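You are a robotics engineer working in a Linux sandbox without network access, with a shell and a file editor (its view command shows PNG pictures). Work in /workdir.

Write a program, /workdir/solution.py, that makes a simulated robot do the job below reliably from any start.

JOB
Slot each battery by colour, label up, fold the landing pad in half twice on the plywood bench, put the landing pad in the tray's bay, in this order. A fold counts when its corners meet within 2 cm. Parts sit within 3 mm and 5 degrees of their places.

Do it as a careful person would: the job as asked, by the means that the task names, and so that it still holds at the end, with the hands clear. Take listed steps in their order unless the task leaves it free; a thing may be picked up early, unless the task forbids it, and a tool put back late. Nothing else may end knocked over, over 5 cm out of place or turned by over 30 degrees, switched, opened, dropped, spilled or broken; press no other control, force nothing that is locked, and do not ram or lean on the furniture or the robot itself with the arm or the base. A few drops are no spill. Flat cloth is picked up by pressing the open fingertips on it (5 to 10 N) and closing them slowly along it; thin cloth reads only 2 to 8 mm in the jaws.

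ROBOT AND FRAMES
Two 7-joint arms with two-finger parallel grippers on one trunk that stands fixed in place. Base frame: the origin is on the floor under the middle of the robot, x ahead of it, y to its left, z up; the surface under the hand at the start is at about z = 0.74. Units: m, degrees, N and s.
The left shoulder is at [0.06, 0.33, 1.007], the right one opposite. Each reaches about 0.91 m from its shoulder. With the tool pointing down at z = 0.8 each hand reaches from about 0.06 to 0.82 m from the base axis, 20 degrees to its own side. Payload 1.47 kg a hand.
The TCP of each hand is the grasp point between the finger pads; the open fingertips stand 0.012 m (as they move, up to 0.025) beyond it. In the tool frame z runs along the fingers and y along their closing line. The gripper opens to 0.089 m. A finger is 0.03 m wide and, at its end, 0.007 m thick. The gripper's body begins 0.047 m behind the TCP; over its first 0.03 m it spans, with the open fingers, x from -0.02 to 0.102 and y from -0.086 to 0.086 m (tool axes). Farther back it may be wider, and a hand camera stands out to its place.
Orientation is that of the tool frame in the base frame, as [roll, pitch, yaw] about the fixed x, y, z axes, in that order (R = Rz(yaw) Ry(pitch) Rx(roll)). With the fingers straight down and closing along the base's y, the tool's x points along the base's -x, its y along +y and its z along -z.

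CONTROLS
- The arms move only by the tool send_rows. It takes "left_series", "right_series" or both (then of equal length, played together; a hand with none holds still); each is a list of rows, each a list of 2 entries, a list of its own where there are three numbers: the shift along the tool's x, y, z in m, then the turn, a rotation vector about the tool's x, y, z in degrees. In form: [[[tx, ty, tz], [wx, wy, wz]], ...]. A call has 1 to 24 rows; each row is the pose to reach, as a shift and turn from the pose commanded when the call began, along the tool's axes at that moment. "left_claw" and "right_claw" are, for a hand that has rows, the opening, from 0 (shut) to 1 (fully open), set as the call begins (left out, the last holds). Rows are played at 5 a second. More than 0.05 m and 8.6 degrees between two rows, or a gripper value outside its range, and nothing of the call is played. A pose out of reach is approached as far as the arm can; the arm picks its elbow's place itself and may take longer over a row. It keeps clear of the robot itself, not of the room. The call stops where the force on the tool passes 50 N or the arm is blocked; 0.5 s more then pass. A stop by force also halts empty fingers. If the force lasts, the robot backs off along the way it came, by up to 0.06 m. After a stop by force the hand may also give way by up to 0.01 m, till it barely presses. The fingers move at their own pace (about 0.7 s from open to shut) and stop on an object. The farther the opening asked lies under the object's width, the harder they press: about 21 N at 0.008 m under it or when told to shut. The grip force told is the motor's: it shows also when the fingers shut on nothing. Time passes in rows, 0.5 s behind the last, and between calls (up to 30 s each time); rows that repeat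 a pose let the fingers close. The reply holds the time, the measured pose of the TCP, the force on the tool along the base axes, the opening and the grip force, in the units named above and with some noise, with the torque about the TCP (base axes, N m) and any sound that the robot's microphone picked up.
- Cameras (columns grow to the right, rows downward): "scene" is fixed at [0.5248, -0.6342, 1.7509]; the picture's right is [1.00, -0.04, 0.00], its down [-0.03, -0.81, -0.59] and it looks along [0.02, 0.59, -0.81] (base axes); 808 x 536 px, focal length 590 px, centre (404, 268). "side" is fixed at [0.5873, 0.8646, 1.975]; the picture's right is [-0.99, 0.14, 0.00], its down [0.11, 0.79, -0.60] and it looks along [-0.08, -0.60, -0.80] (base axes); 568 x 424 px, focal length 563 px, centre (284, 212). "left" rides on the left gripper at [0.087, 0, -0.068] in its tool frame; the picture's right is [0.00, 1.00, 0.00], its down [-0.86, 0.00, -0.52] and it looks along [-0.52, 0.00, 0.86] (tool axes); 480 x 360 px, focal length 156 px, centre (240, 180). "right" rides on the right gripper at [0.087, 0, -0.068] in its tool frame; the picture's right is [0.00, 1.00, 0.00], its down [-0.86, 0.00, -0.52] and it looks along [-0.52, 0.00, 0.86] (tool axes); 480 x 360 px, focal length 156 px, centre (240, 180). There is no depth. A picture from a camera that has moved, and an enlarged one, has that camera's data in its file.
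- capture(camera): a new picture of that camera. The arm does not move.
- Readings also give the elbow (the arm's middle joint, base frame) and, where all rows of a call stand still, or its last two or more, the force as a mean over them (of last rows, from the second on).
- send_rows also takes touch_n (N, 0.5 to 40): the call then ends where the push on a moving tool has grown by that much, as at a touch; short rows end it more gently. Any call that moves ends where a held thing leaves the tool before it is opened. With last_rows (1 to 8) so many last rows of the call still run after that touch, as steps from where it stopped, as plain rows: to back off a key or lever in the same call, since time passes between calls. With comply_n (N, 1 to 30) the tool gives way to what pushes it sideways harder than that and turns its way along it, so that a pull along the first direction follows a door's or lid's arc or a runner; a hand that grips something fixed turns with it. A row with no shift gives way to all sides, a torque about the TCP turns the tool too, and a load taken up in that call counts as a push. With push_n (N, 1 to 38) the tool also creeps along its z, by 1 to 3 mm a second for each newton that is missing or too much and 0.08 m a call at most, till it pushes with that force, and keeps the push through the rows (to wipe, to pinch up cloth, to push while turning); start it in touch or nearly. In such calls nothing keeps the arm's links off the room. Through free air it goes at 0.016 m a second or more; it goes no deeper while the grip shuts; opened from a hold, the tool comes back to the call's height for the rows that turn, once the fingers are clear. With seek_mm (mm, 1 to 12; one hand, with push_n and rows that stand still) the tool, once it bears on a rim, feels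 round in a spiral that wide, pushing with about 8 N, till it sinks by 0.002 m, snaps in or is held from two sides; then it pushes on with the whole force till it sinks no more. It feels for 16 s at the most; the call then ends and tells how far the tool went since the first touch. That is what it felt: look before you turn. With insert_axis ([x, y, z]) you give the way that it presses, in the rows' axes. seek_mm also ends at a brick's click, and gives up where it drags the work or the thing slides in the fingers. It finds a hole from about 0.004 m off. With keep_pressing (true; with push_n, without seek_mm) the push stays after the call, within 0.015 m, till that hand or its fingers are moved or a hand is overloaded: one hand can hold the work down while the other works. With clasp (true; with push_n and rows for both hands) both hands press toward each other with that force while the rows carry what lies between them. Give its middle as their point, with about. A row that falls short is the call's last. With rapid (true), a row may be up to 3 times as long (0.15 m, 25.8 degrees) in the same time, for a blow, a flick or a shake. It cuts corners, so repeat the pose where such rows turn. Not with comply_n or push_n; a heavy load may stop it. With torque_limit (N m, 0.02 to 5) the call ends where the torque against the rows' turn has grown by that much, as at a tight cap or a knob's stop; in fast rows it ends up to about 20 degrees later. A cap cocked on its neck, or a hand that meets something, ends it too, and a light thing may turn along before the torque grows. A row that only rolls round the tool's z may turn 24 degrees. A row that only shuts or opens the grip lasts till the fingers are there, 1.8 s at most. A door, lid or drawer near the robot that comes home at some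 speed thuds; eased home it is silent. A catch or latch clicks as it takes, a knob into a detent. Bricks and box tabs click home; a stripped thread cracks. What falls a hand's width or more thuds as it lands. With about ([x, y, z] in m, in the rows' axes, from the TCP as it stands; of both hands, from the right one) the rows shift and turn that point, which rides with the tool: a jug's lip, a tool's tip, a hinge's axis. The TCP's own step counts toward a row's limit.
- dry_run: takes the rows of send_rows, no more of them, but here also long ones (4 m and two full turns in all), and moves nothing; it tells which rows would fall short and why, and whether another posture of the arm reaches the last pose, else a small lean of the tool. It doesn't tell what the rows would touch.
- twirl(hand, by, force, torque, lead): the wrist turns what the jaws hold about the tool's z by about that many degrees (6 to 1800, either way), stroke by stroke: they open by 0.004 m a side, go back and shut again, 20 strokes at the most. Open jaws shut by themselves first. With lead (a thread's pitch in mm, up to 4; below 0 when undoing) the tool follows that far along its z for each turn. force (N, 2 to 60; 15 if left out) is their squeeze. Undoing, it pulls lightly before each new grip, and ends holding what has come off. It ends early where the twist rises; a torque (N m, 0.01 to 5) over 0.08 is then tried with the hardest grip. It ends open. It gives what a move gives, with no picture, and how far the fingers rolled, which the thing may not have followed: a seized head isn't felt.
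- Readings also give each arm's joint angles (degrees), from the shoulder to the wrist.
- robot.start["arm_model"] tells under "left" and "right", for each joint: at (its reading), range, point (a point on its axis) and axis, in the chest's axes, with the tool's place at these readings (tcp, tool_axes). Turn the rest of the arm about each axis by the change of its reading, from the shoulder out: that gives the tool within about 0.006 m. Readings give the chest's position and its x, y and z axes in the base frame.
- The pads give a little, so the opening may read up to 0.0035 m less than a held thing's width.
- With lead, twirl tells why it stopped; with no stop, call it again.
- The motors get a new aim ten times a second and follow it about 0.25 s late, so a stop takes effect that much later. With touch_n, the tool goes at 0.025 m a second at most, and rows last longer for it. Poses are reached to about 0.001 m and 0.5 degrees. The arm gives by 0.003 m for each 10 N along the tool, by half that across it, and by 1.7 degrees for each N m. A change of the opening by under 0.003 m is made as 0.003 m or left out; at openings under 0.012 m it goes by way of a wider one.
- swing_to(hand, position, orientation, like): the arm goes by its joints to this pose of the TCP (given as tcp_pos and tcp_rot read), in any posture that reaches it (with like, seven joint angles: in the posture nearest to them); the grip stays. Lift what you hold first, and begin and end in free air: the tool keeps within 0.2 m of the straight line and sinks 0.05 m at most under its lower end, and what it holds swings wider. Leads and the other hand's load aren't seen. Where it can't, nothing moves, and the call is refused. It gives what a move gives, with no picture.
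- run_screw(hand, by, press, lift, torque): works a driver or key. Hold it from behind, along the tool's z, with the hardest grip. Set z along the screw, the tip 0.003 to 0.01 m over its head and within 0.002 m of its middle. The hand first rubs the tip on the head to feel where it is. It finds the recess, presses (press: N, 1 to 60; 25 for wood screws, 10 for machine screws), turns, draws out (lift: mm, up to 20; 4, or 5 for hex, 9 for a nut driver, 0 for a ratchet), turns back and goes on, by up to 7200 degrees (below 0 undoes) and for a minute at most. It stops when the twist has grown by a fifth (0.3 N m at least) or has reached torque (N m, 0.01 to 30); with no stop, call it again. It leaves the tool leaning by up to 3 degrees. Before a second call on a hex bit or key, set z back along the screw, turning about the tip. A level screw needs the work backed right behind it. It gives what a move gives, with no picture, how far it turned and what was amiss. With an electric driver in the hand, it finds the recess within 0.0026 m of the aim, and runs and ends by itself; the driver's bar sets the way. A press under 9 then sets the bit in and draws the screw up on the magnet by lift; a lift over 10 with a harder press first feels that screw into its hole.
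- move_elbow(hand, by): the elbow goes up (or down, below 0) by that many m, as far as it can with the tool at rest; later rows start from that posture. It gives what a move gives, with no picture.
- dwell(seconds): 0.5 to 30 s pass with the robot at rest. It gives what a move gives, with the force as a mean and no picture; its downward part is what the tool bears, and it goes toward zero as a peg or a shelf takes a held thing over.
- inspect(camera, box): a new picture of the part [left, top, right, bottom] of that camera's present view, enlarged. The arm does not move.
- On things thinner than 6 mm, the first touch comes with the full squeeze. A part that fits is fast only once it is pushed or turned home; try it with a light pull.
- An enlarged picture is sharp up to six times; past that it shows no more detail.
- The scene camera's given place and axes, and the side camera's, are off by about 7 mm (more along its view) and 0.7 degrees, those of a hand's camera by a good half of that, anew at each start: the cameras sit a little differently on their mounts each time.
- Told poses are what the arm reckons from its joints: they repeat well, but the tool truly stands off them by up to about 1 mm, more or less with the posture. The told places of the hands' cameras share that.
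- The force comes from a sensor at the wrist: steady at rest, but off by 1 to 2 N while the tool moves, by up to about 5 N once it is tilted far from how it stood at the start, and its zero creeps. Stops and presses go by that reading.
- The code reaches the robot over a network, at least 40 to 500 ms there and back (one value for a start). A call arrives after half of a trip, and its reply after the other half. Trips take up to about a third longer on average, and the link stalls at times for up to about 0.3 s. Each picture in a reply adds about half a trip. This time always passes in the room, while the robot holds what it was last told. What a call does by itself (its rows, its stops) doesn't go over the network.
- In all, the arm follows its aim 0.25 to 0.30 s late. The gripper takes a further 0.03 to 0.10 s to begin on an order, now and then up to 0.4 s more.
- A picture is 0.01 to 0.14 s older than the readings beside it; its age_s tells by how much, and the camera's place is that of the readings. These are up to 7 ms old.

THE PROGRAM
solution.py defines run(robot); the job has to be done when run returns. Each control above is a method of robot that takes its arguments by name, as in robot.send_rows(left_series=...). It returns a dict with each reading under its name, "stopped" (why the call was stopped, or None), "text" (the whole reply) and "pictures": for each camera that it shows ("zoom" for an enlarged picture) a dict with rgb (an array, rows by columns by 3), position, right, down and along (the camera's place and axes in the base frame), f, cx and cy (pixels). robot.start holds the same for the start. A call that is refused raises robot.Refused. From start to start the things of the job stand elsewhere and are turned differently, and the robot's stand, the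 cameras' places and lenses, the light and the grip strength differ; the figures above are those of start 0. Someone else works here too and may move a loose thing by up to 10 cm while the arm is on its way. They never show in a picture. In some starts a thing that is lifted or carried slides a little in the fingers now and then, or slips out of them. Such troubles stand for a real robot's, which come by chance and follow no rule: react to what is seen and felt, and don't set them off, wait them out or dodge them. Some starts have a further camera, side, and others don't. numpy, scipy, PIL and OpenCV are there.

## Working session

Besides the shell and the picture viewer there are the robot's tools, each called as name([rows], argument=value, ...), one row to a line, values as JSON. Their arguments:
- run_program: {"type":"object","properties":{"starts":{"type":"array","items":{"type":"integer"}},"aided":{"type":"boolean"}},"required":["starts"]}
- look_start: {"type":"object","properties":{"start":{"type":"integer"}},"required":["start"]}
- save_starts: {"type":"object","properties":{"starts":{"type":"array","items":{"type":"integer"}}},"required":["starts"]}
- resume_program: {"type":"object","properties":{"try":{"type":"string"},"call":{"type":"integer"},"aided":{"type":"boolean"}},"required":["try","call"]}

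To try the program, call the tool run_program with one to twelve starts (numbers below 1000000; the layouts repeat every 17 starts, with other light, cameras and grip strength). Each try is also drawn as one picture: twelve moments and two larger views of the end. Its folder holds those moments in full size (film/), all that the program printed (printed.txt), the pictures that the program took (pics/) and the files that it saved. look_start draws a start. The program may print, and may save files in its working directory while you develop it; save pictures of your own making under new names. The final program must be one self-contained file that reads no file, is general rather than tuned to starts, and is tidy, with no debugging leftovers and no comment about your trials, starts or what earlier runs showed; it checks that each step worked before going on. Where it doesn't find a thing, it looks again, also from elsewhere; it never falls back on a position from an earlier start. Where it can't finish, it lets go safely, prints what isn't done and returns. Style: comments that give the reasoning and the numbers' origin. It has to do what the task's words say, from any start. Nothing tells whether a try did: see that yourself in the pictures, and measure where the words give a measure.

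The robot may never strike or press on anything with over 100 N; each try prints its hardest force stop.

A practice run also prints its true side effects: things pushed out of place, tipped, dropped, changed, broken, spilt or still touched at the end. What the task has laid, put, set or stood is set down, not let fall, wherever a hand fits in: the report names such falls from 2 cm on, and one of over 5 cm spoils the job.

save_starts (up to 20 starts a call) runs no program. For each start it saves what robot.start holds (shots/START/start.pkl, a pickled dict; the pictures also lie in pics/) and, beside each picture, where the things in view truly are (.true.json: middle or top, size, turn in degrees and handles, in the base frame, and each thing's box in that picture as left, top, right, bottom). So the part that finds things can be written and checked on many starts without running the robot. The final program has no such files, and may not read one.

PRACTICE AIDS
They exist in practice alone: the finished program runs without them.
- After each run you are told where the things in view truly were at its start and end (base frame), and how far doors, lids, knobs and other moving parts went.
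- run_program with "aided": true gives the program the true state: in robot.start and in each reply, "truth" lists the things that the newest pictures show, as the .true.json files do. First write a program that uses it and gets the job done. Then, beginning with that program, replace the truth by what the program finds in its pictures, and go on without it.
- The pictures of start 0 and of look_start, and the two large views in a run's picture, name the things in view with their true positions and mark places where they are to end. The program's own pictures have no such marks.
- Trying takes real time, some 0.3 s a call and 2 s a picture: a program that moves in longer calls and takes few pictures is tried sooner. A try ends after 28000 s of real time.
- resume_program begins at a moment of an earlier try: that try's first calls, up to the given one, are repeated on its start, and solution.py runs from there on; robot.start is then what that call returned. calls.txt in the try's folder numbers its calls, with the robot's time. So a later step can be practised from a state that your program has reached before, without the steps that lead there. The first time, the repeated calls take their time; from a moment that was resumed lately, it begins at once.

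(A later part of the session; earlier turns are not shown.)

```bash
cd /workdir && cat src/c_arms.py src/f_main.py dev/wrap.py dev/trace.py
```

```text
# ---------------------------------------------------------------- arms

def hand_pose(xy, z, yaw, tilt=(0.0, 0.0)):
    """A hand's pose: TCP, yaw from tool-down, and a tilt (rotation vector about base x, y).

    Yaw is not wrapped. It runs from 0 to 330 for the left wrist and from 0 to -330 for the
    right one, so that a straight line between two poses never meets the wrist's stop.
    """
    return np.r_[xy[:2], z, yaw, tilt]


def attitude(pose):
    return (Rotation.from_rotvec([pose[4], pose[5], 0], degrees=True)
            * Rotation.from_euler("z", pose[3], degrees=True) * TOOL_DOWN)


def pose_from(position, rotation, near_yaw):
    z = rotation.apply([0, 0, 1])
    tilt = np.array([z[1], -z[0], 0]) * np.arccos(np.clip(-z[2], -1, 1)) / (np.hypot(*z[:2]) + 1e-9)
    yaw = (Rotation.from_rotvec(-tilt) * rotation * TOOL_DOWN.inv()).as_rotvec(degrees=True)[2]
    return np.r_[position, near_yaw + wrapped(yaw - near_yaw), np.degrees(tilt[:2])]


def at_height(pose, z):
    return np.r_[pose[:2], z, pose[3:]]


def camera_at(place, yaw):
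    """The upright hand pose that puts the hand's camera at a place."""
    tcp = place - attitude(hand_pose((0, 0), 0, yaw)).apply(CAMERA_ON_TOOL)
    return hand_pose(tcp, tcp[2], yaw)


def leaning(degrees, heading):
    """The tilt that points the fingers toward a heading and takes the wrist the other way."""
    return degrees * np.array([np.sin(np.radians(heading)), -np.cos(np.radians(heading))])


def overreach(hand, pose):
    """By how much the wrist would be too far from the shoulder; below 0 where it isn't."""
    wrist = pose[:3] - attitude(pose).apply([0, 0, WRIST])
    return np.linalg.norm(wrist - np.r_[SHOULDER[hand], 1.007]) - REACH


def within_reach(hand, pose):
    """The pose, drawn toward the shoulder as far as need be."""
    pose = pose.copy()
    while overreach(hand, pose) > 0:
        pose[:2] += 0.01 * (SHOULDER[hand] - pose[:2])
    return pose


class Arms:
    """The robot's controls in terms of poses in the base frame, and its cameras as views."""

    def __init__(self, robot):
        self.robot, self.reply = robot, robot.start
        self.mounts = {camera: np.zeros(6) for camera in ("left", "right", "scene")}
        self.gains = {}
        self.aims = {hand: self.pose(hand) for hand in SIDE}

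    def pose(self, hand):
        joints = self.reply[hand + "_joint angles"]
        rotation = Rotation.from_euler("xyz", self.reply[hand + "_tcp_rot"], degrees=True)
        # With the elbow up, joints 1, 3 and 7 are about upright and add up to the yaw.
        rough_yaw = SIDE[hand] * (180 + joints[6] - joints[0] - joints[2])
        return pose_from(np.array(self.reply[hand + "_tcp_pos"]), rotation, rough_yaw)

    def width(self, hand):
        return self.reply[hand + "_grip_width"]

    def swing(self, hand, pose):
        """Go through free air into the elbow-up posture, in which the joints have most room."""
        x, y = pose[:2] - SHOULDER[hand]
        inward = -SIDE[hand] * np.degrees(np.arctan2(y, x))
        like = [inward, 0, 0, 110, 0, 70, SIDE[hand] * pose[3] - 180 + inward]
        self.reply = self.robot.swing_to(
            hand=hand, position=pose[:3].tolist(), like=[float(q) for q in like],
            orientation=attitude(pose).as_euler("xyz", degrees=True).tolist())
        self.aims[hand] = self.pose(hand)

    def play(self, poses, openings=None, **options):
        """One call: a row for each pose of each hand. Returns why it stopped early, or None."""
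        for hand, series in poses.items():
            now = self.aims[hand]
            back = attitude(now).inv()
            options[hand + "_series"] = [
                [back.apply(pose[:3] - now[:3]).tolist(),
                 (back * attitude(pose)).as_rotvec(degrees=True).tolist()] for pose in series]
        for hand, opening in (openings or {}).items():
            options[hand + "_claw"] = float(np.clip(opening / FULL_OPENING, 0, 1))
        self.reply = self.robot.send_rows(**options)
        stopped = self.reply["stopped"]
        for hand, series in poses.items():
            # Rows count from the commanded pose, round which the measured one jitters by a
            # millimetre. So keep the last row as the aim, unless the hand didn't get there.
            error = self.pose(hand) - series[-1]
            astray = np.linalg.norm(error[:3]) > 0.006 or np.linalg.norm(error[3:]) > 3
            self.aims[hand] = series[-1] + error * (1.0 if stopped or astray else 0.15)
        return stopped

    def go(self, paths, step=0.04, openings=None, **options):
        """Follow each hand's waypoints, in step with one another, by step (m) a row at most."""
        stops = np.array([[self.aims[hand], *path] for hand, path in paths.items()])
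        rows = []
        for k in range(stops.shape[1] - 1):
            leg = stops[:, k + 1] - stops[:, k]
            count = 1 + int(max(np.linalg.norm(leg[:, :3], axis=1).max() / step,
                                np.linalg.norm(leg[:, 3:], axis=1).max() / 7.0))
            rows += [stops[:, k] + leg * (i + 1) / count for i in range(count)]
        for first in range(0, len(rows), 24):
            series = np.array(rows[first:first + 24]).swapaxes(0, 1)
            stopped = self.play(dict(zip(paths, series)), openings, **options)
            if stopped:
                return stopped
        return None

    def move(self, hand, *path, opening=None, **options):
        openings = None if opening is None else {hand: opening}
        return self.go({hand: path}, openings=openings, **options)

    def set_opening(self, hand, opening):
        self.play({hand: [self.aims[hand]]}, {hand: opening})

    def travel(self, hand, pose, height, **options):
        """Up to a clear height, across, and down to the pose."""
        now = self.aims[hand]
        path = [at_height(now, height)] if now[2] < height - 0.005 else []
        if pose[2] < height - 0.005:
            path.append(at_height(pose, height))
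        return self.move(hand, *path, pose, **options)

    def park(self, hand):
        """To the near side of the bench, clear of the other hand and of the work."""
        self.travel(hand, hand_pose((0.36, 0.45 * SIDE[hand]), 1.0, 90 * SIDE[hand]), 0.88)

    def look(self, camera, around=None, radius=0.0):
        """A new view: the whole picture, or enlarged on a level square around a point."""
        picture = self.robot.capture(camera=camera)["pictures"][camera]
        if camera not in self.gains:
            self.gains[camera] = wood_gains(View(picture, self.mounts[camera], np.ones(3)))
        view = View(picture, self.mounts[camera], self.gains[camera])
        if around is None:
            return view
        square = np.array([[-1, -1, 0], [-1, 1, 0], [1, -1, 0], [1, 1, 0]]) * np.r_[radius * np.ones(2), 0]
        pixels, size = view.project(around[:3] + square), np.array(view.rgb.shape[1::-1])
        half = size / 2 * np.clip((np.ptp(pixels, axis=0) / size).max(), 1 / 6, 1)
        middle = np.clip((pixels.min(axis=0) + pixels.max(axis=0)) / 2, half, size - half)
        box = [int(v) for v in np.r_[middle - half, middle + half]]
        picture = self.robot.inspect(camera=camera, box=box)["pictures"]["zoom"]
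        return View(picture, self.mounts[camera], self.gains[camera])


def calibrate(arms, hand, mark, pose, stations, span):
    """Find the error of a hand camera's mount, by seeing one mark from several sides.

    As told, the camera is several millimetres off, and a pocket leaves only one to spare.
    Returns the mark's pose, or None if the views don't agree: the mark may have been moved.
    """
    views, sightings = [], []
    for station in stations:
        arms.move(hand, within_reach(hand, station))
        views.append(arms.look(hand, pose, span))
        hits = mark.search(views[-1], pose, 0.025, pose[2] + np.linspace(-0.014, 0.014, 5),
                           pose[3] + np.array([-4, 0, 4]), least=0.5)
        if not hits:
            return None
        sightings.append(mark.fit(views[-1], hits[0], (0, 1, 2, 3), (0.003, 0.002, 0.0015))[2])
    free = [0, 1, 3, 5, 6, 7, 8, 9, 10]
    pose, mount, _ = mark.solve(sightings, pose, free)
    sightings = [(view.remount(mount), *mark.edges(view, pose, 0.002)) for view in views]
    pose, mount, support = mark.solve(sightings, pose, free)
    if support < 0.6 * len(views) * len(mark.points):
        return None
    arms.mounts[hand] = mount
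    return pose


def run(robot):
    arms = Arms(robot)
    try:
        arms.swing("left", hand_pose((0.36, 0.45), 1.0, 90))
        tray = slot_packs(arms, find_tray(arms))
        arms.park("right")
    except Unfinished as trouble:
        print("Not done:", trouble)


# ======================= dev wrapper (not part of the final program)
import pickle as _pk, traceback as _tb, builtins as _bi
np.set_printoptions(precision=4, suppress=True, linewidth=220)
_LOG = open('log.txt', 'w')
def log(*a):
    _bi.print(*a, file=_LOG); _LOG.flush()
class _Proxy:
    def __init__(s, robot):
        s._r = robot; s.start = dict(robot.start); s.Refused = robot.Refused; s.n = 0; s.pics = {}; s.truth = robot.start.get('truth')
    def __getattr__(s, name):
        def call(**kw):
            import sys
            f = sys._getframe(1); chain = []
            while f and f.f_code.co_name != 'run' and len(chain) < 8:
                chain.append(f.f_code.co_name); f = f.f_back
            r = getattr(s._r, name)(**kw); s.n += 1
            if 'truth' in r: s.truth = r['truth']
            where = '<'.join(c for c in chain if c not in ('play', 'go', 'move', 'travel', 'w', 'slot_one', 'slot_packs'))
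            if r.get('pictures'):
                for k, p in r['pictures'].items(): s.pics[s.n] = dict(pic=p, cam=kw.get('camera'), truth=r.get('truth'), where=where)
                log(f'#{s.n} {name} {kw} [{where}]')
            elif 'time_s' in r:
                hs = [h for h in ('left', 'right') if h+'_series' in kw or kw.get('hand') == h]
                opt = {k: (round(v, 2) if isinstance(v, float) else v) for k, v in kw.items() if not k.endswith('series') and k not in ('like', 'position', 'orientation', 'hand')}
                log(f"#{s.n} {r['time_s']} {name if name != 'send_rows' else ''} [{where}] {opt}", *[f"{h[0]}: {r[h+'_tcp_pos']} {r[h+'_tcp_rot']} F{r[h+'_ft_force']} w{r[h+'_grip_width']}/{r[h+'_finger_force']}" for h in hs], ('STOP ' + str(r['stopped'])[11:75]) if r['stopped'] else '', r.get('sound', '') or '')
                if 'sound' in r['text']: log('      SOUND', [t for t in r['text'].split(chr(10)) if 'sound' in t])
            return r
        return call
def true(name):
    for t in PROXY.truth or []:
        if t['name'].startswith(name): return t
_run = run
def run(robot):
    global PROXY
    PROXY = _Proxy(robot)
    try:
        (DEV if 'DEV' in globals() else _run)(PROXY)
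    except BaseException:
        log(_tb.format_exc()); _bi.print(_tb.format_exc()[-150:])
    finally:
        _pk.dump(PROXY.pics, open('pics.pkl', 'wb'))
def _short(v):
    if isinstance(v, View): return 'View'
    if isinstance(v, np.ndarray): return str(v) if v.size < 30 else f'arr{v.shape}'
    if isinstance(v, (Arms,)): return ''
    if isinstance(v, dict): return '{'+', '.join(f'{k}: {_short(x)}' for k, x in v.items())+'}'
    if type(v).__name__ == 'Tray': return 'Tray'+_short(v.pose)
    if isinstance(v, (list, tuple)): return '('+', '.join(_short(x) for x in v[:8])+')'
    if isinstance(v, float): return f'{v:.4f}'
    return str(v)[:80]
def _trace(name, owner=None):
    g = globals()
    if owner is None and name not in g: return
    f = getattr(owner, name) if owner else g[name]
    def w(*a, **k):
        r = f(*a, **k); log('  >>', name, _short(r)); return r
    w.__name__ = name
    setattr(owner, name, w) if owner else g.__setitem__(name, w)
for _n in TRACE if 'TRACE' in globals() else ('find_tray survey calibrate look_closely choose_grip take bring_nearer carry_and_insert is_slotted refind_tray'.split()): _trace(_n)
if 'TRACE' not in globals():
    _fit = Mark.fit
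    def _fit2(self, view, pose, *a, **k):
        r = _fit(self, view, pose, *a, **k); log('     fit', 'L' if self is LABEL else 'S', (r[0]-pose)*[1e3,1e3,1e3,1,1], r[1]); return r
    Mark.fit = _fit2
```

```bash
cd /workdir && cat dev/p0.py dev/x2.py dev/pl.sh
```

```text
# ---------------------------------------------------------------- the landing pad (experiments)
PAD = 0.33
CLOTH = BENCH + 0.001

def unit(heading):
    return np.array([np.cos(np.radians(heading)), np.sin(np.radians(heading))])

def orange(rgb):
    c = chroma(rgb)
    return (c[..., 0] > 0.52) & (c[..., 1] < -0.55) & (rgb[..., 0] > 60)

def cloth_in(view, z=CLOTH):
    rgb, points = view.plan(np.array([0, 0, z, 0, 0]), (0.2, 1.0), (-0.7, 0.62), 0.0015)
    mask = cv2.morphologyEx(orange(rgb).astype(np.uint8), cv2.MORPH_OPEN, np.ones((1, 1)))
    count, parts = cv2.connectedComponents(cv2.dilate(mask, np.ones((21, 21))))
    if count < 2: return None
    parts = parts * mask
    return points[parts == 1 + np.bincount(parts.ravel())[1:].argmax()][:, :2]

def extreme(points, heading):
    return points[np.argmax(points @ unit(heading))]

def tips_beyond(opening):
    return np.interp(opening, (0.03, 0.04, 0.06, 0.068, 0.089), (0.0255, 0.024, 0.021, 0.019, 0.013))

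def pinch(arms, poses, opening, sweep=None, floor=BENCH, force=7, step=0.012):
    """poses: {hand: pose} of the open hand; sweep: {hand: xy} the shift while closing"""
    low = {h: at_height(p, floor + tips_beyond(opening) + 0.005) for h, p in poses.items()}
    arms.go({h: [p] for h, p in low.items()}, step=0.02, openings={h: opening for h in poses})
    ops = list(np.linspace(opening, 0.014, 1 + int(np.ceil((opening - 0.014) / step - 1e-6)))) + [0]
    for k, o in enumerate(ops):
        rows = {}
        for h in poses:
            p = at_height(poses[h], arms.aims[h][2])
            if sweep: p[:2] += np.array(sweep[h]) * (1 - o / opening)
            rows[h] = [p] * (3 if k == 0 or o == 0 else 1)
        arms.play(rows, {h: o for h in poses}, push_n=force)
        for h in poses: arms.aims[h][2] = arms.pose(h)[2]

def holds(arms, hand):
    return arms.width(hand) > 0.0008

def padlog(arms, tag, cam=None):
    if cam: arms.robot.capture(camera=cam)
    t = true('landing')
    if t is None: log('@@', tag, 'none'); return
    C = np.array(t['own_corners'])
    d = lambda a, b: round(1000 * np.linalg.norm(C[a] - C[b]))
    log('@@', tag, (C * 1000).round().astype(int).tolist(), 'open', t['lies_open'], 'top', t['top_z'], 'c', t['centre'],
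        'd03,d12', d(0, 3), d(1, 2), 'max', max(d(a, b) for a in range(4) for b in range(4)))
    return C

def prelude(robot):
    arms = Arms(robot)
    arms.swing("left", hand_pose((0.36, 0.45), 1.0, 90))
    tray = find_tray(arms)
    labels = survey(arms, tray, range(4))
    calibrate_left(arms, labels)
    log('mounts', arms.mounts)
    return arms, tray, labels

def layout():
    import json
    c = [t for t in PROXY.start['truth'] if t['name'].startswith('landing')][0]['centre'][:2]
    table = [[0.728,0.26],[0.607,0.151],[0.62,0.303],[0.607,0.132],[0.671,0.148],[0.617,0.171],[0.719,0.181],[0.699,0.296],[0.683,0.241],[0.697,0.206],[0.682,0.2],[0.626,0.127],[0.735,0.343],[0.696,0.274],[0.6,0.225],[0.697,0.306],[0.601,0.171]]
    return int(np.argmin(np.linalg.norm(np.array(table) - c, axis=1)))

def near_corners(arms):
    arms.travel("left", camera_at(np.array([0.68, 0.2, 1.12]), 180), 1.0, opening=FULL_OPENING)
    points = cloth_in(arms.look("left"))
    A, B = extreme(points, 135), extreme(points, -135)
    C = padlog(arms, 'flat'); log('   corner err', (A - C[0, :2]) * 1000, (B - C[1, :2]) * 1000)
    yaw = np.degrees(np.arctan2(*(A - B)[::-1])) - 90
    follow(arms, [both((A + B) / 2, 0.87, 0.165, (90, -90), yaw)], step=0.04)
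    A, B = (extreme(cloth_in(arms.look(h, np.r_[c, BENCH], 0.05)), yaw + 135 * SIDE[h]) for h, c in (("left", A), ("right", B)))
    log('   corner err', (A - C[0, :2]) * 1000, (B - C[1, :2]) * 1000)
    return A, B

def both(xy, z, half, yaws=(90, -90), turn=0.0):
    d = half * unit(90 + turn)
    return {"left": hand_pose(np.array(xy) + d, z, yaws[0] + turn), "right": hand_pose(np.array(xy) - d, z, yaws[1] + turn)}

def follow(arms, stations, step=0.025, **kw):
    return arms.go({h: [s[h] for s in stations] for h in SIDE}, step=step, **kw)

def fold1(arms, yc, V):
    A, B = near_corners(arms)
    yaw = np.degrees(np.arctan2(*(A - B)[::-1])) - 90
    w, inset, side = V.get('w1', 0.04), V.get('in1', 0.015), V.get('side1', 0.014)
    yaws = V.get('yaws1', (90, -90))
    half = np.linalg.norm(A - B) / 2 - side
    mid = (A + B) / 2 + inset * unit(yaw)
    arms.go({h: [p] for h, p in both(mid, 0.86, half, yaws, yaw).items()}, openings={h: w for h in SIDE})
    sweep = {h: unit(yaw) * V.get('sweep1', 0) for h in SIDE}
    pinch(arms, both(mid, 0.86, half, yaws, yaw), w, sweep)
    x0 = V.get('x0', 0.36)
    at = lambda x, z, y=yc, turn=0.0: both((x, y), z, half, yaws, turn)
    follow(arms, [both(mid, 0.8, half, yaws, yaw)], step=0.02)
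    log('   widths', arms.width('left'), arms.width('right'))
    follow(arms, [at(0.31, 1.12)], step=0.035)
    arms.robot.dwell(seconds=1)
    padlog(arms, 'hang', 'left'); assert holds(arms, 'left') and holds(arms, 'right')
    follow(arms, [at(0.33, 1.09), at(0.45, 1.035), at(0.63, 0.855), at(0.57, 0.875), at(0.52, 0.87)])
    free = {}
    for h in SIDE:
        points = cloth_in(arms.look(h))
        free[h] = extreme(points, SIDE[h] * 150)
    C = padlog(arms, 'laid'); log('   corner err', (free['left'] - C[3, :2]) * 1000, (free['right'] - C[2, :2]) * 1000)
    A, B = free['left'], free['right']
    turn = np.degrees(np.arctan2(*(A - B)[::-1])) - 90
    x, y = (A + B) / 2 + V.get('land1', 0.017) * unit(turn) + V.get('shift1', 0) * unit(turn + 90)
    half += V.get('spread', 0.003)
    follow(arms, [at(x + 0.03, 0.82, y, turn), at(x, 0.785, y, turn)])
    follow(arms, [at(x, V.get('z1', 0.773), y, turn)], step=0.006)
    if V.get('unpinch'):
        for o in (0, 0.012, 0.024, 0.036):
            arms.play({h: [arms.aims[h]] * 2 for h in SIDE}, {h: o for h in SIDE}, push_n=V['unpinch'])
            for h in SIDE: arms.aims[h][2] = arms.pose(h)[2]
    else:
        arms.play({h: [arms.aims[h]] * 3 for h in SIDE}, {h: V.get('open1', 0.035) for h in SIDE})
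    follow(arms, [at(x, 0.88, y, turn)], step=0.02)
    arms.look('right'); arms.park('right')
    arms.move('left', camera_at(np.r_[x + 0.09, y, 1.03], 180))
    view = arms.look('left', np.r_[x + 0.07, y, BENCH], (0.12, 0.2))
    padlog(arms, 'fold1')
    return A, B, cloth_in(view)

def after2(arms, c):
    arms.travel('left', camera_at(np.r_[c + (0.04, 0), 1.0], 180), 0.87)
    view = arms.look('left', np.r_[c, BENCH], 0.12)
    padlog(arms, 'fold2'); arms.points = cloth_in(view, BENCH + 0.006)

def fold2(arms, A, B, points, V):
    turn = np.degrees(np.arctan2(*(A - B)[::-1])) - 90
    ex, ey = unit(turn), unit(turn + 90)
    w, out = V.get('w2', 0.04), V.get('out2', 0.006)
    xm = ((A + B) / 2 @ ex) + V.get('xm', 0.075)
    band = points[np.abs(points @ ex - xm) < 0.015] @ ey
    left = band.max()
    inner = left + out - w
    at = lambda y, z, tilt=0: hand_pose(xm * ex + y * ey, z, 180 + turn, leaning(tilt, turn + 90))
    arms.travel('left', at(inner + w / 2, 0.80), 0.86, opening=w)
    pinch(arms, {'left': at(inner + w / 2, 0.8)}, w, {'left': -ey * w / 2})
    arms.move('left', at(inner - 0.005, 0.81), step=0.015)
    log('   width', arms.width('left'))
    C = padlog(arms, 'lift2', 'left')
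    right = (C[1, :2] + C[2, :2]) / 2 @ ey
    end = right + V.get('land2', 0.038)
    mid = (inner + end) / 2
    tilt = V.get('tilt2', 0); top = V.get('top2', 0.875); z = V.get('z2', 0.778)
    arms.move('left', at(inner - 0.05, top - 0.015), at(mid, top, tilt / 3), at(end + 0.05, top - 0.03, tilt * 2 / 3), at(end, z + 0.016, tilt), step=0.025)
    arms.move('left', at(end, z, tilt), step=0.008)
    padlog(arms, 'over2', 'left')
    o = V.get('open2', 0.03)
    if V.get('iron', 0.06):
        arms.play({'left': [at(end - o / 4, z, tilt), at(end - o / 2, z, tilt)]}, {'left': o})
        padlog(arms, 'open2', 'left')
        arms.move('left', at(end - V.get('iron', 0.06), z + 0.002, tilt), step=0.01)
    else:
        arms.play({'left': [arms.aims['left']] * 2}, {'left': o})
    arms.move('left', at_height(arms.aims['left'], 0.87), step=0.03)
    after2(arms, xm * ex + (right + 0.08) * ey)

def fold2c(arms, A, B, points, V):
    """corner grips"""
    C = padlog(arms, 'before2')
    A = (C[0, :2] + C[3, :2]) / 2
    kind, lean1, lean0 = V['kind'], V.get('lean1', 0), V.get('lean0', 0)
    def tip_at(xy, z, yaw, lean):
        p = hand_pose(xy, z, yaw, leaning(lean, yaw + V.get('lsign', 180)))
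        p[:3] -= attitude(p).apply([0, 0, TIP]) - np.array([0, 0, 0.015 * abs(np.sin(np.radians(lean)))])
        return p
    if kind == 'diag':
        yaw0, yaw1, w = V.get('yaw0', 315), V.get('yaw1', 225), V.get('w2', 0.067)
        g = A + V.get('in2', 0.016) * unit(-45); sweep = None; g1 = g
    else:
        yaw0, yaw1, w = V.get('yaw0', 270), V.get('yaw1', 270), V.get('w2', 0.05)
        g = A + (w / 2 - 0.006, -V.get('in2', 0.016)); sweep = {'left': (w / 2, 0)}; g1 = g + (w / 2, 0)
    arms.travel('left', hand_pose(g, 0.80, yaw0), 0.86, opening=w)
    pinch(arms, {'left': hand_pose(g, 0.8, yaw0)}, w, sweep)
    arms.move('left', tip_at(g1 + (0, -0.008), 0.785, yaw0, 0), step=0.015)
    log('   width', arms.width('left'))
    C = padlog(arms, 'lift2', 'left')
    B = (C[1, :2] + C[2, :2]) / 2
    e = B + V['land']
    path = []
    for t, z in ((0.15, 0.835), (0.5, 0.865), (0.8, 0.83), (1, V.get('z2', 0.755) + 0.015), (1, V.get('z2', 0.755))):
        k = min(1, t / 0.8)
        path.append(tip_at(g1 + t * (e - g1), z, yaw0 + (yaw1 - yaw0) * k, lean1 * k))
    arms.move('left', *path, step=0.025)
    padlog(arms, 'over2', 'left')
    arms.play({'left': [arms.aims['left']] * 2}, {'left': V.get('open2', 0.04)})
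    padlog(arms, 'open2', 'left')
    p = arms.aims['left'].copy(); p[:3] += attitude(p).apply([0, 0, -0.05])
    arms.move('left', p, at_height(p, 0.87), step=0.02)
    after2(arms, B + (0.08, 0.08))

def leaned(hand, pose):
    heading = np.degrees(np.arctan2(*(pose[:2] - SHOULDER[hand])[::-1]))
    for lean in range(0, 40, 2):
        p = np.r_[pose[:4], leaning(lean, heading)]
        p[:3] += (0, 0, -TIP) - attitude(p).apply([0, 0, TIP])
        if overreach(hand, p) < 0: break
    return p

def stow(arms, tray, V):
    points = arms.points
    arms.park('left')
    (cx, cy), _, a = cv2.minAreaRect(points.astype(np.float32)); turn = wrapped(a, 90)
    ex, ey = unit(turn), unit(turn + 90)
    bay = point_on(tray.pose, 0.208)[:2]
    w = V.get('w3', 0.055); kind = V.get('stow', 'spine')
    if kind == 'spine':
        xm = np.array([cx, cy]) @ ex + V.get('xm3', 0)
        left = (points[np.abs(points @ ex - xm) < 0.015] @ ey).max()
        g = xm * ex + (left + 0.006 - w / 2) * ey
        pose = hand_pose(g, 0.81, -180 + turn); sweep = {'right': -ey * w / 2}
        d = unit(90); length = 0.165 - (w - 0.006); back = 0.0825 - 0.03; yaw = -180
    else:
        corner = extreme(points, turn - 135); w = V.get('w3', 0.075)
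        g = corner + V.get('in3', 0.025) * unit(turn + 45)
        pose = hand_pose(g, 0.81, -135 + turn); sweep = None
        d = unit(225); length = 0.233 - 0.025; back = 0.117 - 0.025; yaw = -135
    arms.travel('right', pose, 0.86, opening=w)
    pinch(arms, {'right': pose}, w, sweep)
    p = arms.aims['right']
    high = 0.79 + TIP + length + 0.035
    up = np.r_[p[:2] - d * length * 0.6, high, yaw, 0, 0]
    arms.move('right', np.r_[p[:2] - d * 0.005, 0.8, p[3:]], up, step=0.02)
    log('   width', arms.width('right'))
    padlog(arms, 'hang3', 'right'); arms.robot.capture(camera='scene')
    end = bay + back * d
    touch = BAY_FLOOR + TIP + length
    at = lambda s, z: leaned('right', hand_pose(end - s * d, z, yaw))
    s0 = V.get('s0', 0.17) if kind == 'spine' else 0.2
    arms.move('right', at(s0, high), step=0.03)
    arms.move('right', at(s0, touch + 0.025), at(s0 - 0.07, touch - 0.015), at(0.02, 0.80), at(0, 0.782), step=0.02)
    padlog(arms, 'laid3', 'right')
    arms.play({'right': [arms.aims['right']] * 2}, {'right': V.get('open3', 0.04)})
    arms.move('right', at(0, 0.87), step=0.02)
    arms.move('right', within_reach('right', camera_at(np.r_[bay + (0.04, 0), 1.0], -180)))
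    arms.look('right', np.r_[bay, BENCH], 0.15)
    log('   bay', bay)
    padlog(arms, 'stowed')
TRACE = []
VARIANTS = {
 1: dict(),
 4: dict(out2=0.009, land2=0.035, stow='corner'),
 5: dict(w3=0.045),
 6: dict(w2=0.035, out2=0.005, land2=0.034, w3=0.07),
 9: dict(stow='corner', w3=0.06, in3=0.018),
 10: dict(out2=0.004, xm3=-0.02),
 14: dict(w2=0.03, out2=0.005, land2=0.03, xm3=0.02),
 16: dict(stow='corner', w3=0.089, in3=0.03),
}
def DEV(robot):
    V = VARIANTS[layout()]; log(V)
    arms, tray, labels = prelude(robot)
    yc = max(0.1, max(l[1] for l in labels.values()) + 0.22)
    A, B, points = fold1(arms, yc, V)
    fold2(arms, A, B, points, V)
    stow(arms, tray, V)
#!/bin/bash
# pl.sh run [pattern]
for d in $(ls -d /workdir/runs/$1_start* | sort -t t -k 3 -n); do echo "== ${d##*/}"; grep -E "${2:-^\{|@@|   corner|   width|STOP|Error}" $d/log.txt | grep -vE '@@ (flat|before2)' | sed -E "s/ c \[[^]]*\]//; s/, /,/g; s/'//g" | cut -c1-${W:-170}; done
```

```bash
cd /workdir && cat src/d_packs.py
```

```text
# ---------------------------------------------------------------- the packs

Tray = namedtuple("Tray", "pose chromas")
Grip = namedtuple("Grip", "hand pose width")

HOVER = BENCH + 0.11    # the fingertips clear a slotted pack by 4 cm; the camera sees 33 deg aslant
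GRIP_BELOW_TOP = 0.016  # a slotted pack stands 19 mm out of the foam
CARRY_FLOOR = TRAY_RIM + 0.007   # a carried pack's underside: low, so that a slip does no harm
LANE_X = -0.075         # in the tray's frame: bare bench between the tray and the robot
# Places of the right camera, 0.3 m over the packs, that between them see all the bench aslant.
SURVEY = [(0.42, -0.03), (0.42, 0.17), (0.42, -0.3), (0.6, 0.05), (0.58, 0.22), (0.62, -0.25),
          (0.3, 0.0)]


def find_tray(arms):
    """Find the colour strips, and calibrate the right camera on them."""
    for xy in ((0.56, -0.25), (0.52, -0.45), (0.52, -0.05)):
        arms.swing("right", hand_pose(xy, 1.02, -180))
        hits = STRIPS.search(arms.look("right"), np.array(xy), 0.35, [FOAM], range(-42, 43, 3),
                             cell=0.002)
        if not hits:
            continue
        stations = [camera_at(point_on(hits[0], *offset), yaw) for offset, yaw in (
            ((0, -0.06, 0.27), -270), ((0.02, 0, 0.19), -180), ((0.03, 0.15, 0.15), -90),
            ((0, 0.06, 0.27), -90))]
        pose = calibrate(arms, "right", STRIPS, hits[0], stations, (0.04, 0.16))
        if pose is not None:
            view = arms.look("right")
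            return Tray(pose, [chroma(view.colour(pose, (-0.005, 0.005), (y - 0.02, y + 0.02)))
                               for y in SLOT_Y])
    raise Unfinished("I can't find the tray")


def survey(arms, tray, wanted, near=None):
    """Look from place after place till the wanted packs are seen: {slot: label pose}."""
    spots = SURVEY if near is None else [near[:2] + (-0.08, 0.12), near[:2] + (0.05, 0.15)] + SURVEY
    found = {}
    for x, y in spots:
        station = within_reach("right", camera_at(np.array([x, y, BENCH + 0.33]), -90))
        arms.travel("right", station, HOVER, opening=FULL_OPENING)
        view = arms.look("right")
        for pack in packs_in(view, view.place[:2] + (0.1, -0.08), 0.25, tray.chromas):
            found.setdefault(pack.slot, pack.label)
        if set(wanted) <= set(found):
            break
    return {slot: found[slot] for slot in wanted if slot in found}


def calibrate_left(arms, labels):
    """Calibrate the left camera on the label that is nearest to it. True if that worked."""
    label = min(labels.values(), key=lambda pose: np.linalg.norm(pose[:2] - SHOULDER["left"]))
    stations = [camera_at(label[:3] + (-0.1, -0.04, 0.2), 90)]
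    stations += [hand_pose(label, HOVER, yaw) for yaw in (90, 180, 270)]
    arms.park("right")
    done = calibrate(arms, "left", LABEL, label, stations, 0.05) is not None
    arms.park("left")
    return done


def outside(points, pose, xs, ys):
    """How far the nearest of some points lies outside a rectangle in the frame of a pose."""
    x, y, _ = ((points - pose[:3]) @ axes_of(np.r_[pose[:4], 0]).T).T
    return np.maximum(np.maximum(xs[0] - x, x - xs[1]), np.maximum(ys[0] - y, y - ys[1])).min()


def finger_room(grip, tray, others):
    """The gap between the open fingers (30 by 7 mm) and the tray or the other packs."""
    half = grip.width / 2 + 0.007
    corners = [(x, y, TIP) for x in (-0.015, 0, 0.015) for y in (-half - 0.007, -half, half, half + 0.007)]
    points = grip.pose[:3] + attitude(grip.pose).apply(corners)
    gaps = [outside(points, np.r_[middle_of(label), label[3:]], (-0.031, 0.031), (-0.017, 0.017))
            for label in others]
    if grip.pose[2] - TIP < FOAM:
        gaps.append(outside(points, tray.pose, TRAY_X, TRAY_Y))
    return min(gaps, default=1.0)


def grips_on(label):
    """All grips on a pack. The first is the one for slotting: right hand, upright, across it.

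    The others only serve to bring it nearer: by its ends, with the left hand, or leaning round
    the jaws' closing line, which keeps the pads flat on the pack and adds up to 0.14 m of reach.
    """
    top = middle_of(label)
    for lean, hand, turn in product((0, 20, 35), ("right", "left"), (0, 180, 90, 270)):
        yaw = 90 * SIDE[hand] + wrapped(label[3] - 90, 180) + SIDE[hand] * turn
        yaw = SIDE[hand] * (SIDE[hand] * yaw % 360)
        if abs(yaw) < 300:
            pose = hand_pose(top, 0, yaw, leaning(lean, yaw + 180))
            pose[:3] = top - (0, 0, GRIP_BELOW_TOP) - attitude(pose).apply([0, 0, TIP])
            yield Grip(hand, pose, PACK[0] if turn % 180 else PACK[1])


def choose_grip(label, tray, others):
    """The first grip within reach that has room for the fingers, and its place in that order."""
    grips = [(rank, grip) for rank, grip in enumerate(grips_on(label))
             if overreach(grip.hand, grip.pose) < 0]
    if not grips:
        raise Unfinished("a pack lies out of reach")
    return max(grips, key=lambda item: (min(finger_room(item[1], tray, others), 0.001), -item[0]))


def look_closely(arms, tray, slot, label):
    """The label's exact pose, seen from the right hand hovering over it; None if it is gone."""
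    yaw = -90 + wrapped(label[3] - 90, 180)
    station = hand_pose(middle_of(label), HOVER + label[2] - BENCH - PACK[2], yaw)
    if overreach("right", station) > 0:
        station = within_reach("right", hand_pose(station, station[2] + 0.03, -90))
    arms.travel("right", station, HOVER, opening=0.048)
    view = arms.look("right", label, 0.06)
    for pack in packs_in(view, label, 0.04, tray.chromas, (BENCH, POCKET_FLOOR, FOAM)):
        if pack.slot == slot:
            pose, support, _ = LABEL.fit(view, pack.label, (0, 1, 2, 3, 4))
            if abs(pose[2] - BENCH - PACK[2]) < 0.003:
                pose, support, _ = LABEL.fit(view, np.r_[pose[:2], BENCH + PACK[2], pose[3], 0])
            return pose if support >= 10 else None
    return None


def take(arms, grip):
    """Lower the open fingers round a pack and shut them. True if they hold its width."""
    hand, above = grip.hand, at_height(grip.pose, grip.pose[2] + 0.03)
    arms.travel(hand, above, max(HOVER, above[2]), opening=grip.width + 0.014)
    if not arms.move(hand, grip.pose, grip.pose, touch_n=4):
        arms.set_opening(hand, 0)
        if abs(arms.width(hand) - grip.width) < 0.004:
            return True
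    let_go(arms, hand, grip.width)
    return False


def let_go(arms, hand, width):
    arms.set_opening(hand, width + 0.011)
    arms.move(hand, at_height(arms.aims[hand], max(HOVER, arms.aims[hand][2] + 0.03)))


def set_down(arms, grip):
    """Lower the held pack till the bench takes it, and let go."""
    if arms.width(grip.hand) > 0.02:
        arms.move(grip.hand, at_height(arms.aims[grip.hand], BENCH + 0.035), step=0.005, touch_n=3)
    let_go(arms, grip.hand, grip.width)


def bring_nearer(arms, tray, grip, label):
    """Move a pack that is awkward to take onto the lane. Returns where it should be now."""
    spot = point_on(tray.pose, LANE_X - 0.02, TRAY_Y[1])
    if grip.hand == "left":
        spot[1] = max(spot[1], -0.15)
        arms.park("right")
    if take(arms, grip):
        high = at_height(grip.pose, grip.pose[2] + POCKET_FLOOR + PACK[2] + 0.008 - (label[2] - PACK[2]))
        there = high + np.r_[spot[:2] - middle_of(label)[:2], np.zeros(4)]
        arms.move(grip.hand, high, np.r_[there[0], high[1:]], there, step=0.03)
        label = label + np.r_[arms.pose(grip.hand)[:2] - grip.pose[:2], np.zeros(3)]
        label[2] = BENCH + PACK[2]
        set_down(arms, grip)
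    if grip.hand == "left":
        arms.park("left")
    return label


def seated(tray_pose, slot, floor=POCKET_FLOOR):
    """The label's pose when the pack is on this floor at its pocket, readable from the robot."""
    pocket = point_on(tray_pose, POCKET_X, SLOT_Y[slot] - LABEL_OFFSET)
    return np.r_[pocket[:2], floor + PACK[2], tray_pose[3] - 90, 0]


class Held:
    """A pack in the right hand. The jaws square and centre it; the hover told the rest."""

    def __init__(self, arms, label):
        self.arms, pose = arms, arms.pose("right")
        self.turn = round((label[3] - pose[3]) / 180) * 180
        self.offset = attitude(pose).inv().apply(label[:3] - pose[:3]) * (1, 0, 1)

    def label(self):
        pose = self.arms.pose("right")
        return np.r_[pose[:3] + attitude(pose).apply(self.offset), pose[3] + self.turn, 0]

    def hand_for(self, label):
        pose = hand_pose(label, label[2], (label[3] - self.turn) % 360 - 360)
        pose[:3] -= attitude(pose).apply(self.offset)
        return pose

    def look(self):
        """A view of the pack and what is below it; None if it has slid or is gone."""
        if self.arms.width("right") < 0.02:
            return None
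        expected = self.label()
        view = self.arms.look("right", expected, 0.06)
        seen, support, _ = LABEL.fit(view, expected, (0, 1), (0.003, 0.002, 0.0015))
        along, across, _ = attitude(self.arms.pose("right")).inv().apply(seen[:3] - expected[:3])
        if support < 8 or abs(along) > 0.0015 or abs(across) > 0.002:
            return None
        # Sideways it can't have moved: that is the camera's own error, which the strips share.
        self.offset[1] += across
        return view


def carry_and_insert(arms, tray, slot, held):
    """Carry the held pack along the lane and lower it into its pocket. True if it went in."""
    over = held.hand_for(seated(tray.pose, slot, CARRY_FLOOR))
    lane = hand_pose(point_on(tray.pose, LANE_X, SLOT_Y[slot]), over[2], over[3])
    start = at_height(arms.aims["right"], max(over[2], arms.aims["right"][2] + 0.02))
    corner = hand_pose((lane[0], start[1]), start[2], lane[3])
    if arms.move("right", start, corner, lane, step=0.03) or held.look() is None:
        return False
    top = held.hand_for(seated(tray.pose, slot, FOAM + 0.005))
    stopped = arms.move("right", over, top, step=0.03)
    for _ in range(3):
        view = None if stopped else held.look()
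        if view is None:
            break
        # Strips seen more aslant than 42 degrees are partly behind the fingers.
        pose, support, _ = STRIPS.fit(view, tray.pose, (0, 1), cone=42)
        if support < 5:
            break
        top = held.hand_for(seated(pose, slot, FOAM + 0.005))
        bottom = held.hand_for(seated(pose, slot))
        arms.move("right", top, top)
        arms.move("right", at_height(bottom, bottom[2] - 0.003), step=0.003, touch_n=3)
        if arms.pose("right")[2] < bottom[2] + 0.004:
            let_go(arms, "right", PACK[1])
            return True
        stopped = arms.move("right", top)
    if arms.width("right") > 0.02:
        high = over[2] + 0.015
        arms.move("right", at_height(arms.aims["right"], high), at_height(lane, high), step=0.03)
    return False


def is_slotted(tray, slot, label):
    """Within 2.5 mm and 4 degrees of its place, a little inside what the job allows."""
    goal = seated(tray.pose, slot)
    return (label is not None and abs(wrapped(label[3] - goal[3], 180)) < 4 and abs(label[4]) < 4
            and np.abs(middle_of(label) - middle_of(goal)).max() < 0.0025)


def refind_tray(arms, tray):
    """The tray as it stands now: it is light, and a touch can shift it."""
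    arms.travel("right", camera_at(point_on(tray.pose, -0.02, 0.1, 0.22), -90), HOVER)
    view = arms.look("right", tray.pose, (0.1, 0.2))
    hits = STRIPS.search(view, tray.pose, 0.12, [FOAM], tray.pose[3] + np.arange(-30, 31, 2),
                         cell=0.0015)
    return tray._replace(pose=STRIPS.fit(view, hits[0])[0]) if hits else find_tray(arms)


def slot_one(arms, tray, slot, labels):
    """One try at one pack. Updates labels with where it was last seen; True once it is in."""
    label = look_closely(arms, tray, slot, labels[slot])
    if label is None:
        labels.update(survey(arms, tray, [slot], labels[slot]))
        return False
    labels[slot] = label
    if is_slotted(tray, slot, label):
        return True
    rank, grip = choose_grip(label, tray, [labels[k] for k in labels if k != slot])
    if rank > 0 or abs(label[4]) > 2:
        labels[slot] = bring_nearer(arms, tray, grip, label)
    elif take(arms, grip):
        held = Held(arms, label)
        if carry_and_insert(arms, tray, slot, held):
            labels[slot] = seated(tray.pose, slot)
            return is_slotted(tray, slot, look_closely(arms, tray, slot, labels[slot]))
        labels[slot] = np.r_[held.label()[:2], BENCH + PACK[2], held.label()[3:]]
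        set_down(arms, grip)
    return False


def slot_packs(arms, tray):
    """Slot all four packs, the nearest first so that none is carried over another."""
    slots = range(len(SLOT_Y))
    for _ in range(3):
        labels = survey(arms, tray, slots)
        if labels and calibrate_left(arms, labels):
            break
    else:
        raise Unfinished("I can't make out the packs")
    todo = list(slots)
    for _ in range(30):
        if not todo:
            return tray
        labels.update(survey(arms, tray, [k for k in todo if k not in labels]) if set(todo) - set(labels) else {})
        seen = [k for k in todo if k in labels]
        if not seen:
            break
        slot = min(seen, key=lambda k: labels[k][0])
        if slot_one(arms, tray, slot, labels):
            todo.remove(slot)
        else:
            tray = refind_tray(arms, tray)
    raise Unfinished(f"{len(todo)} of the packs aren't in their slots")
```

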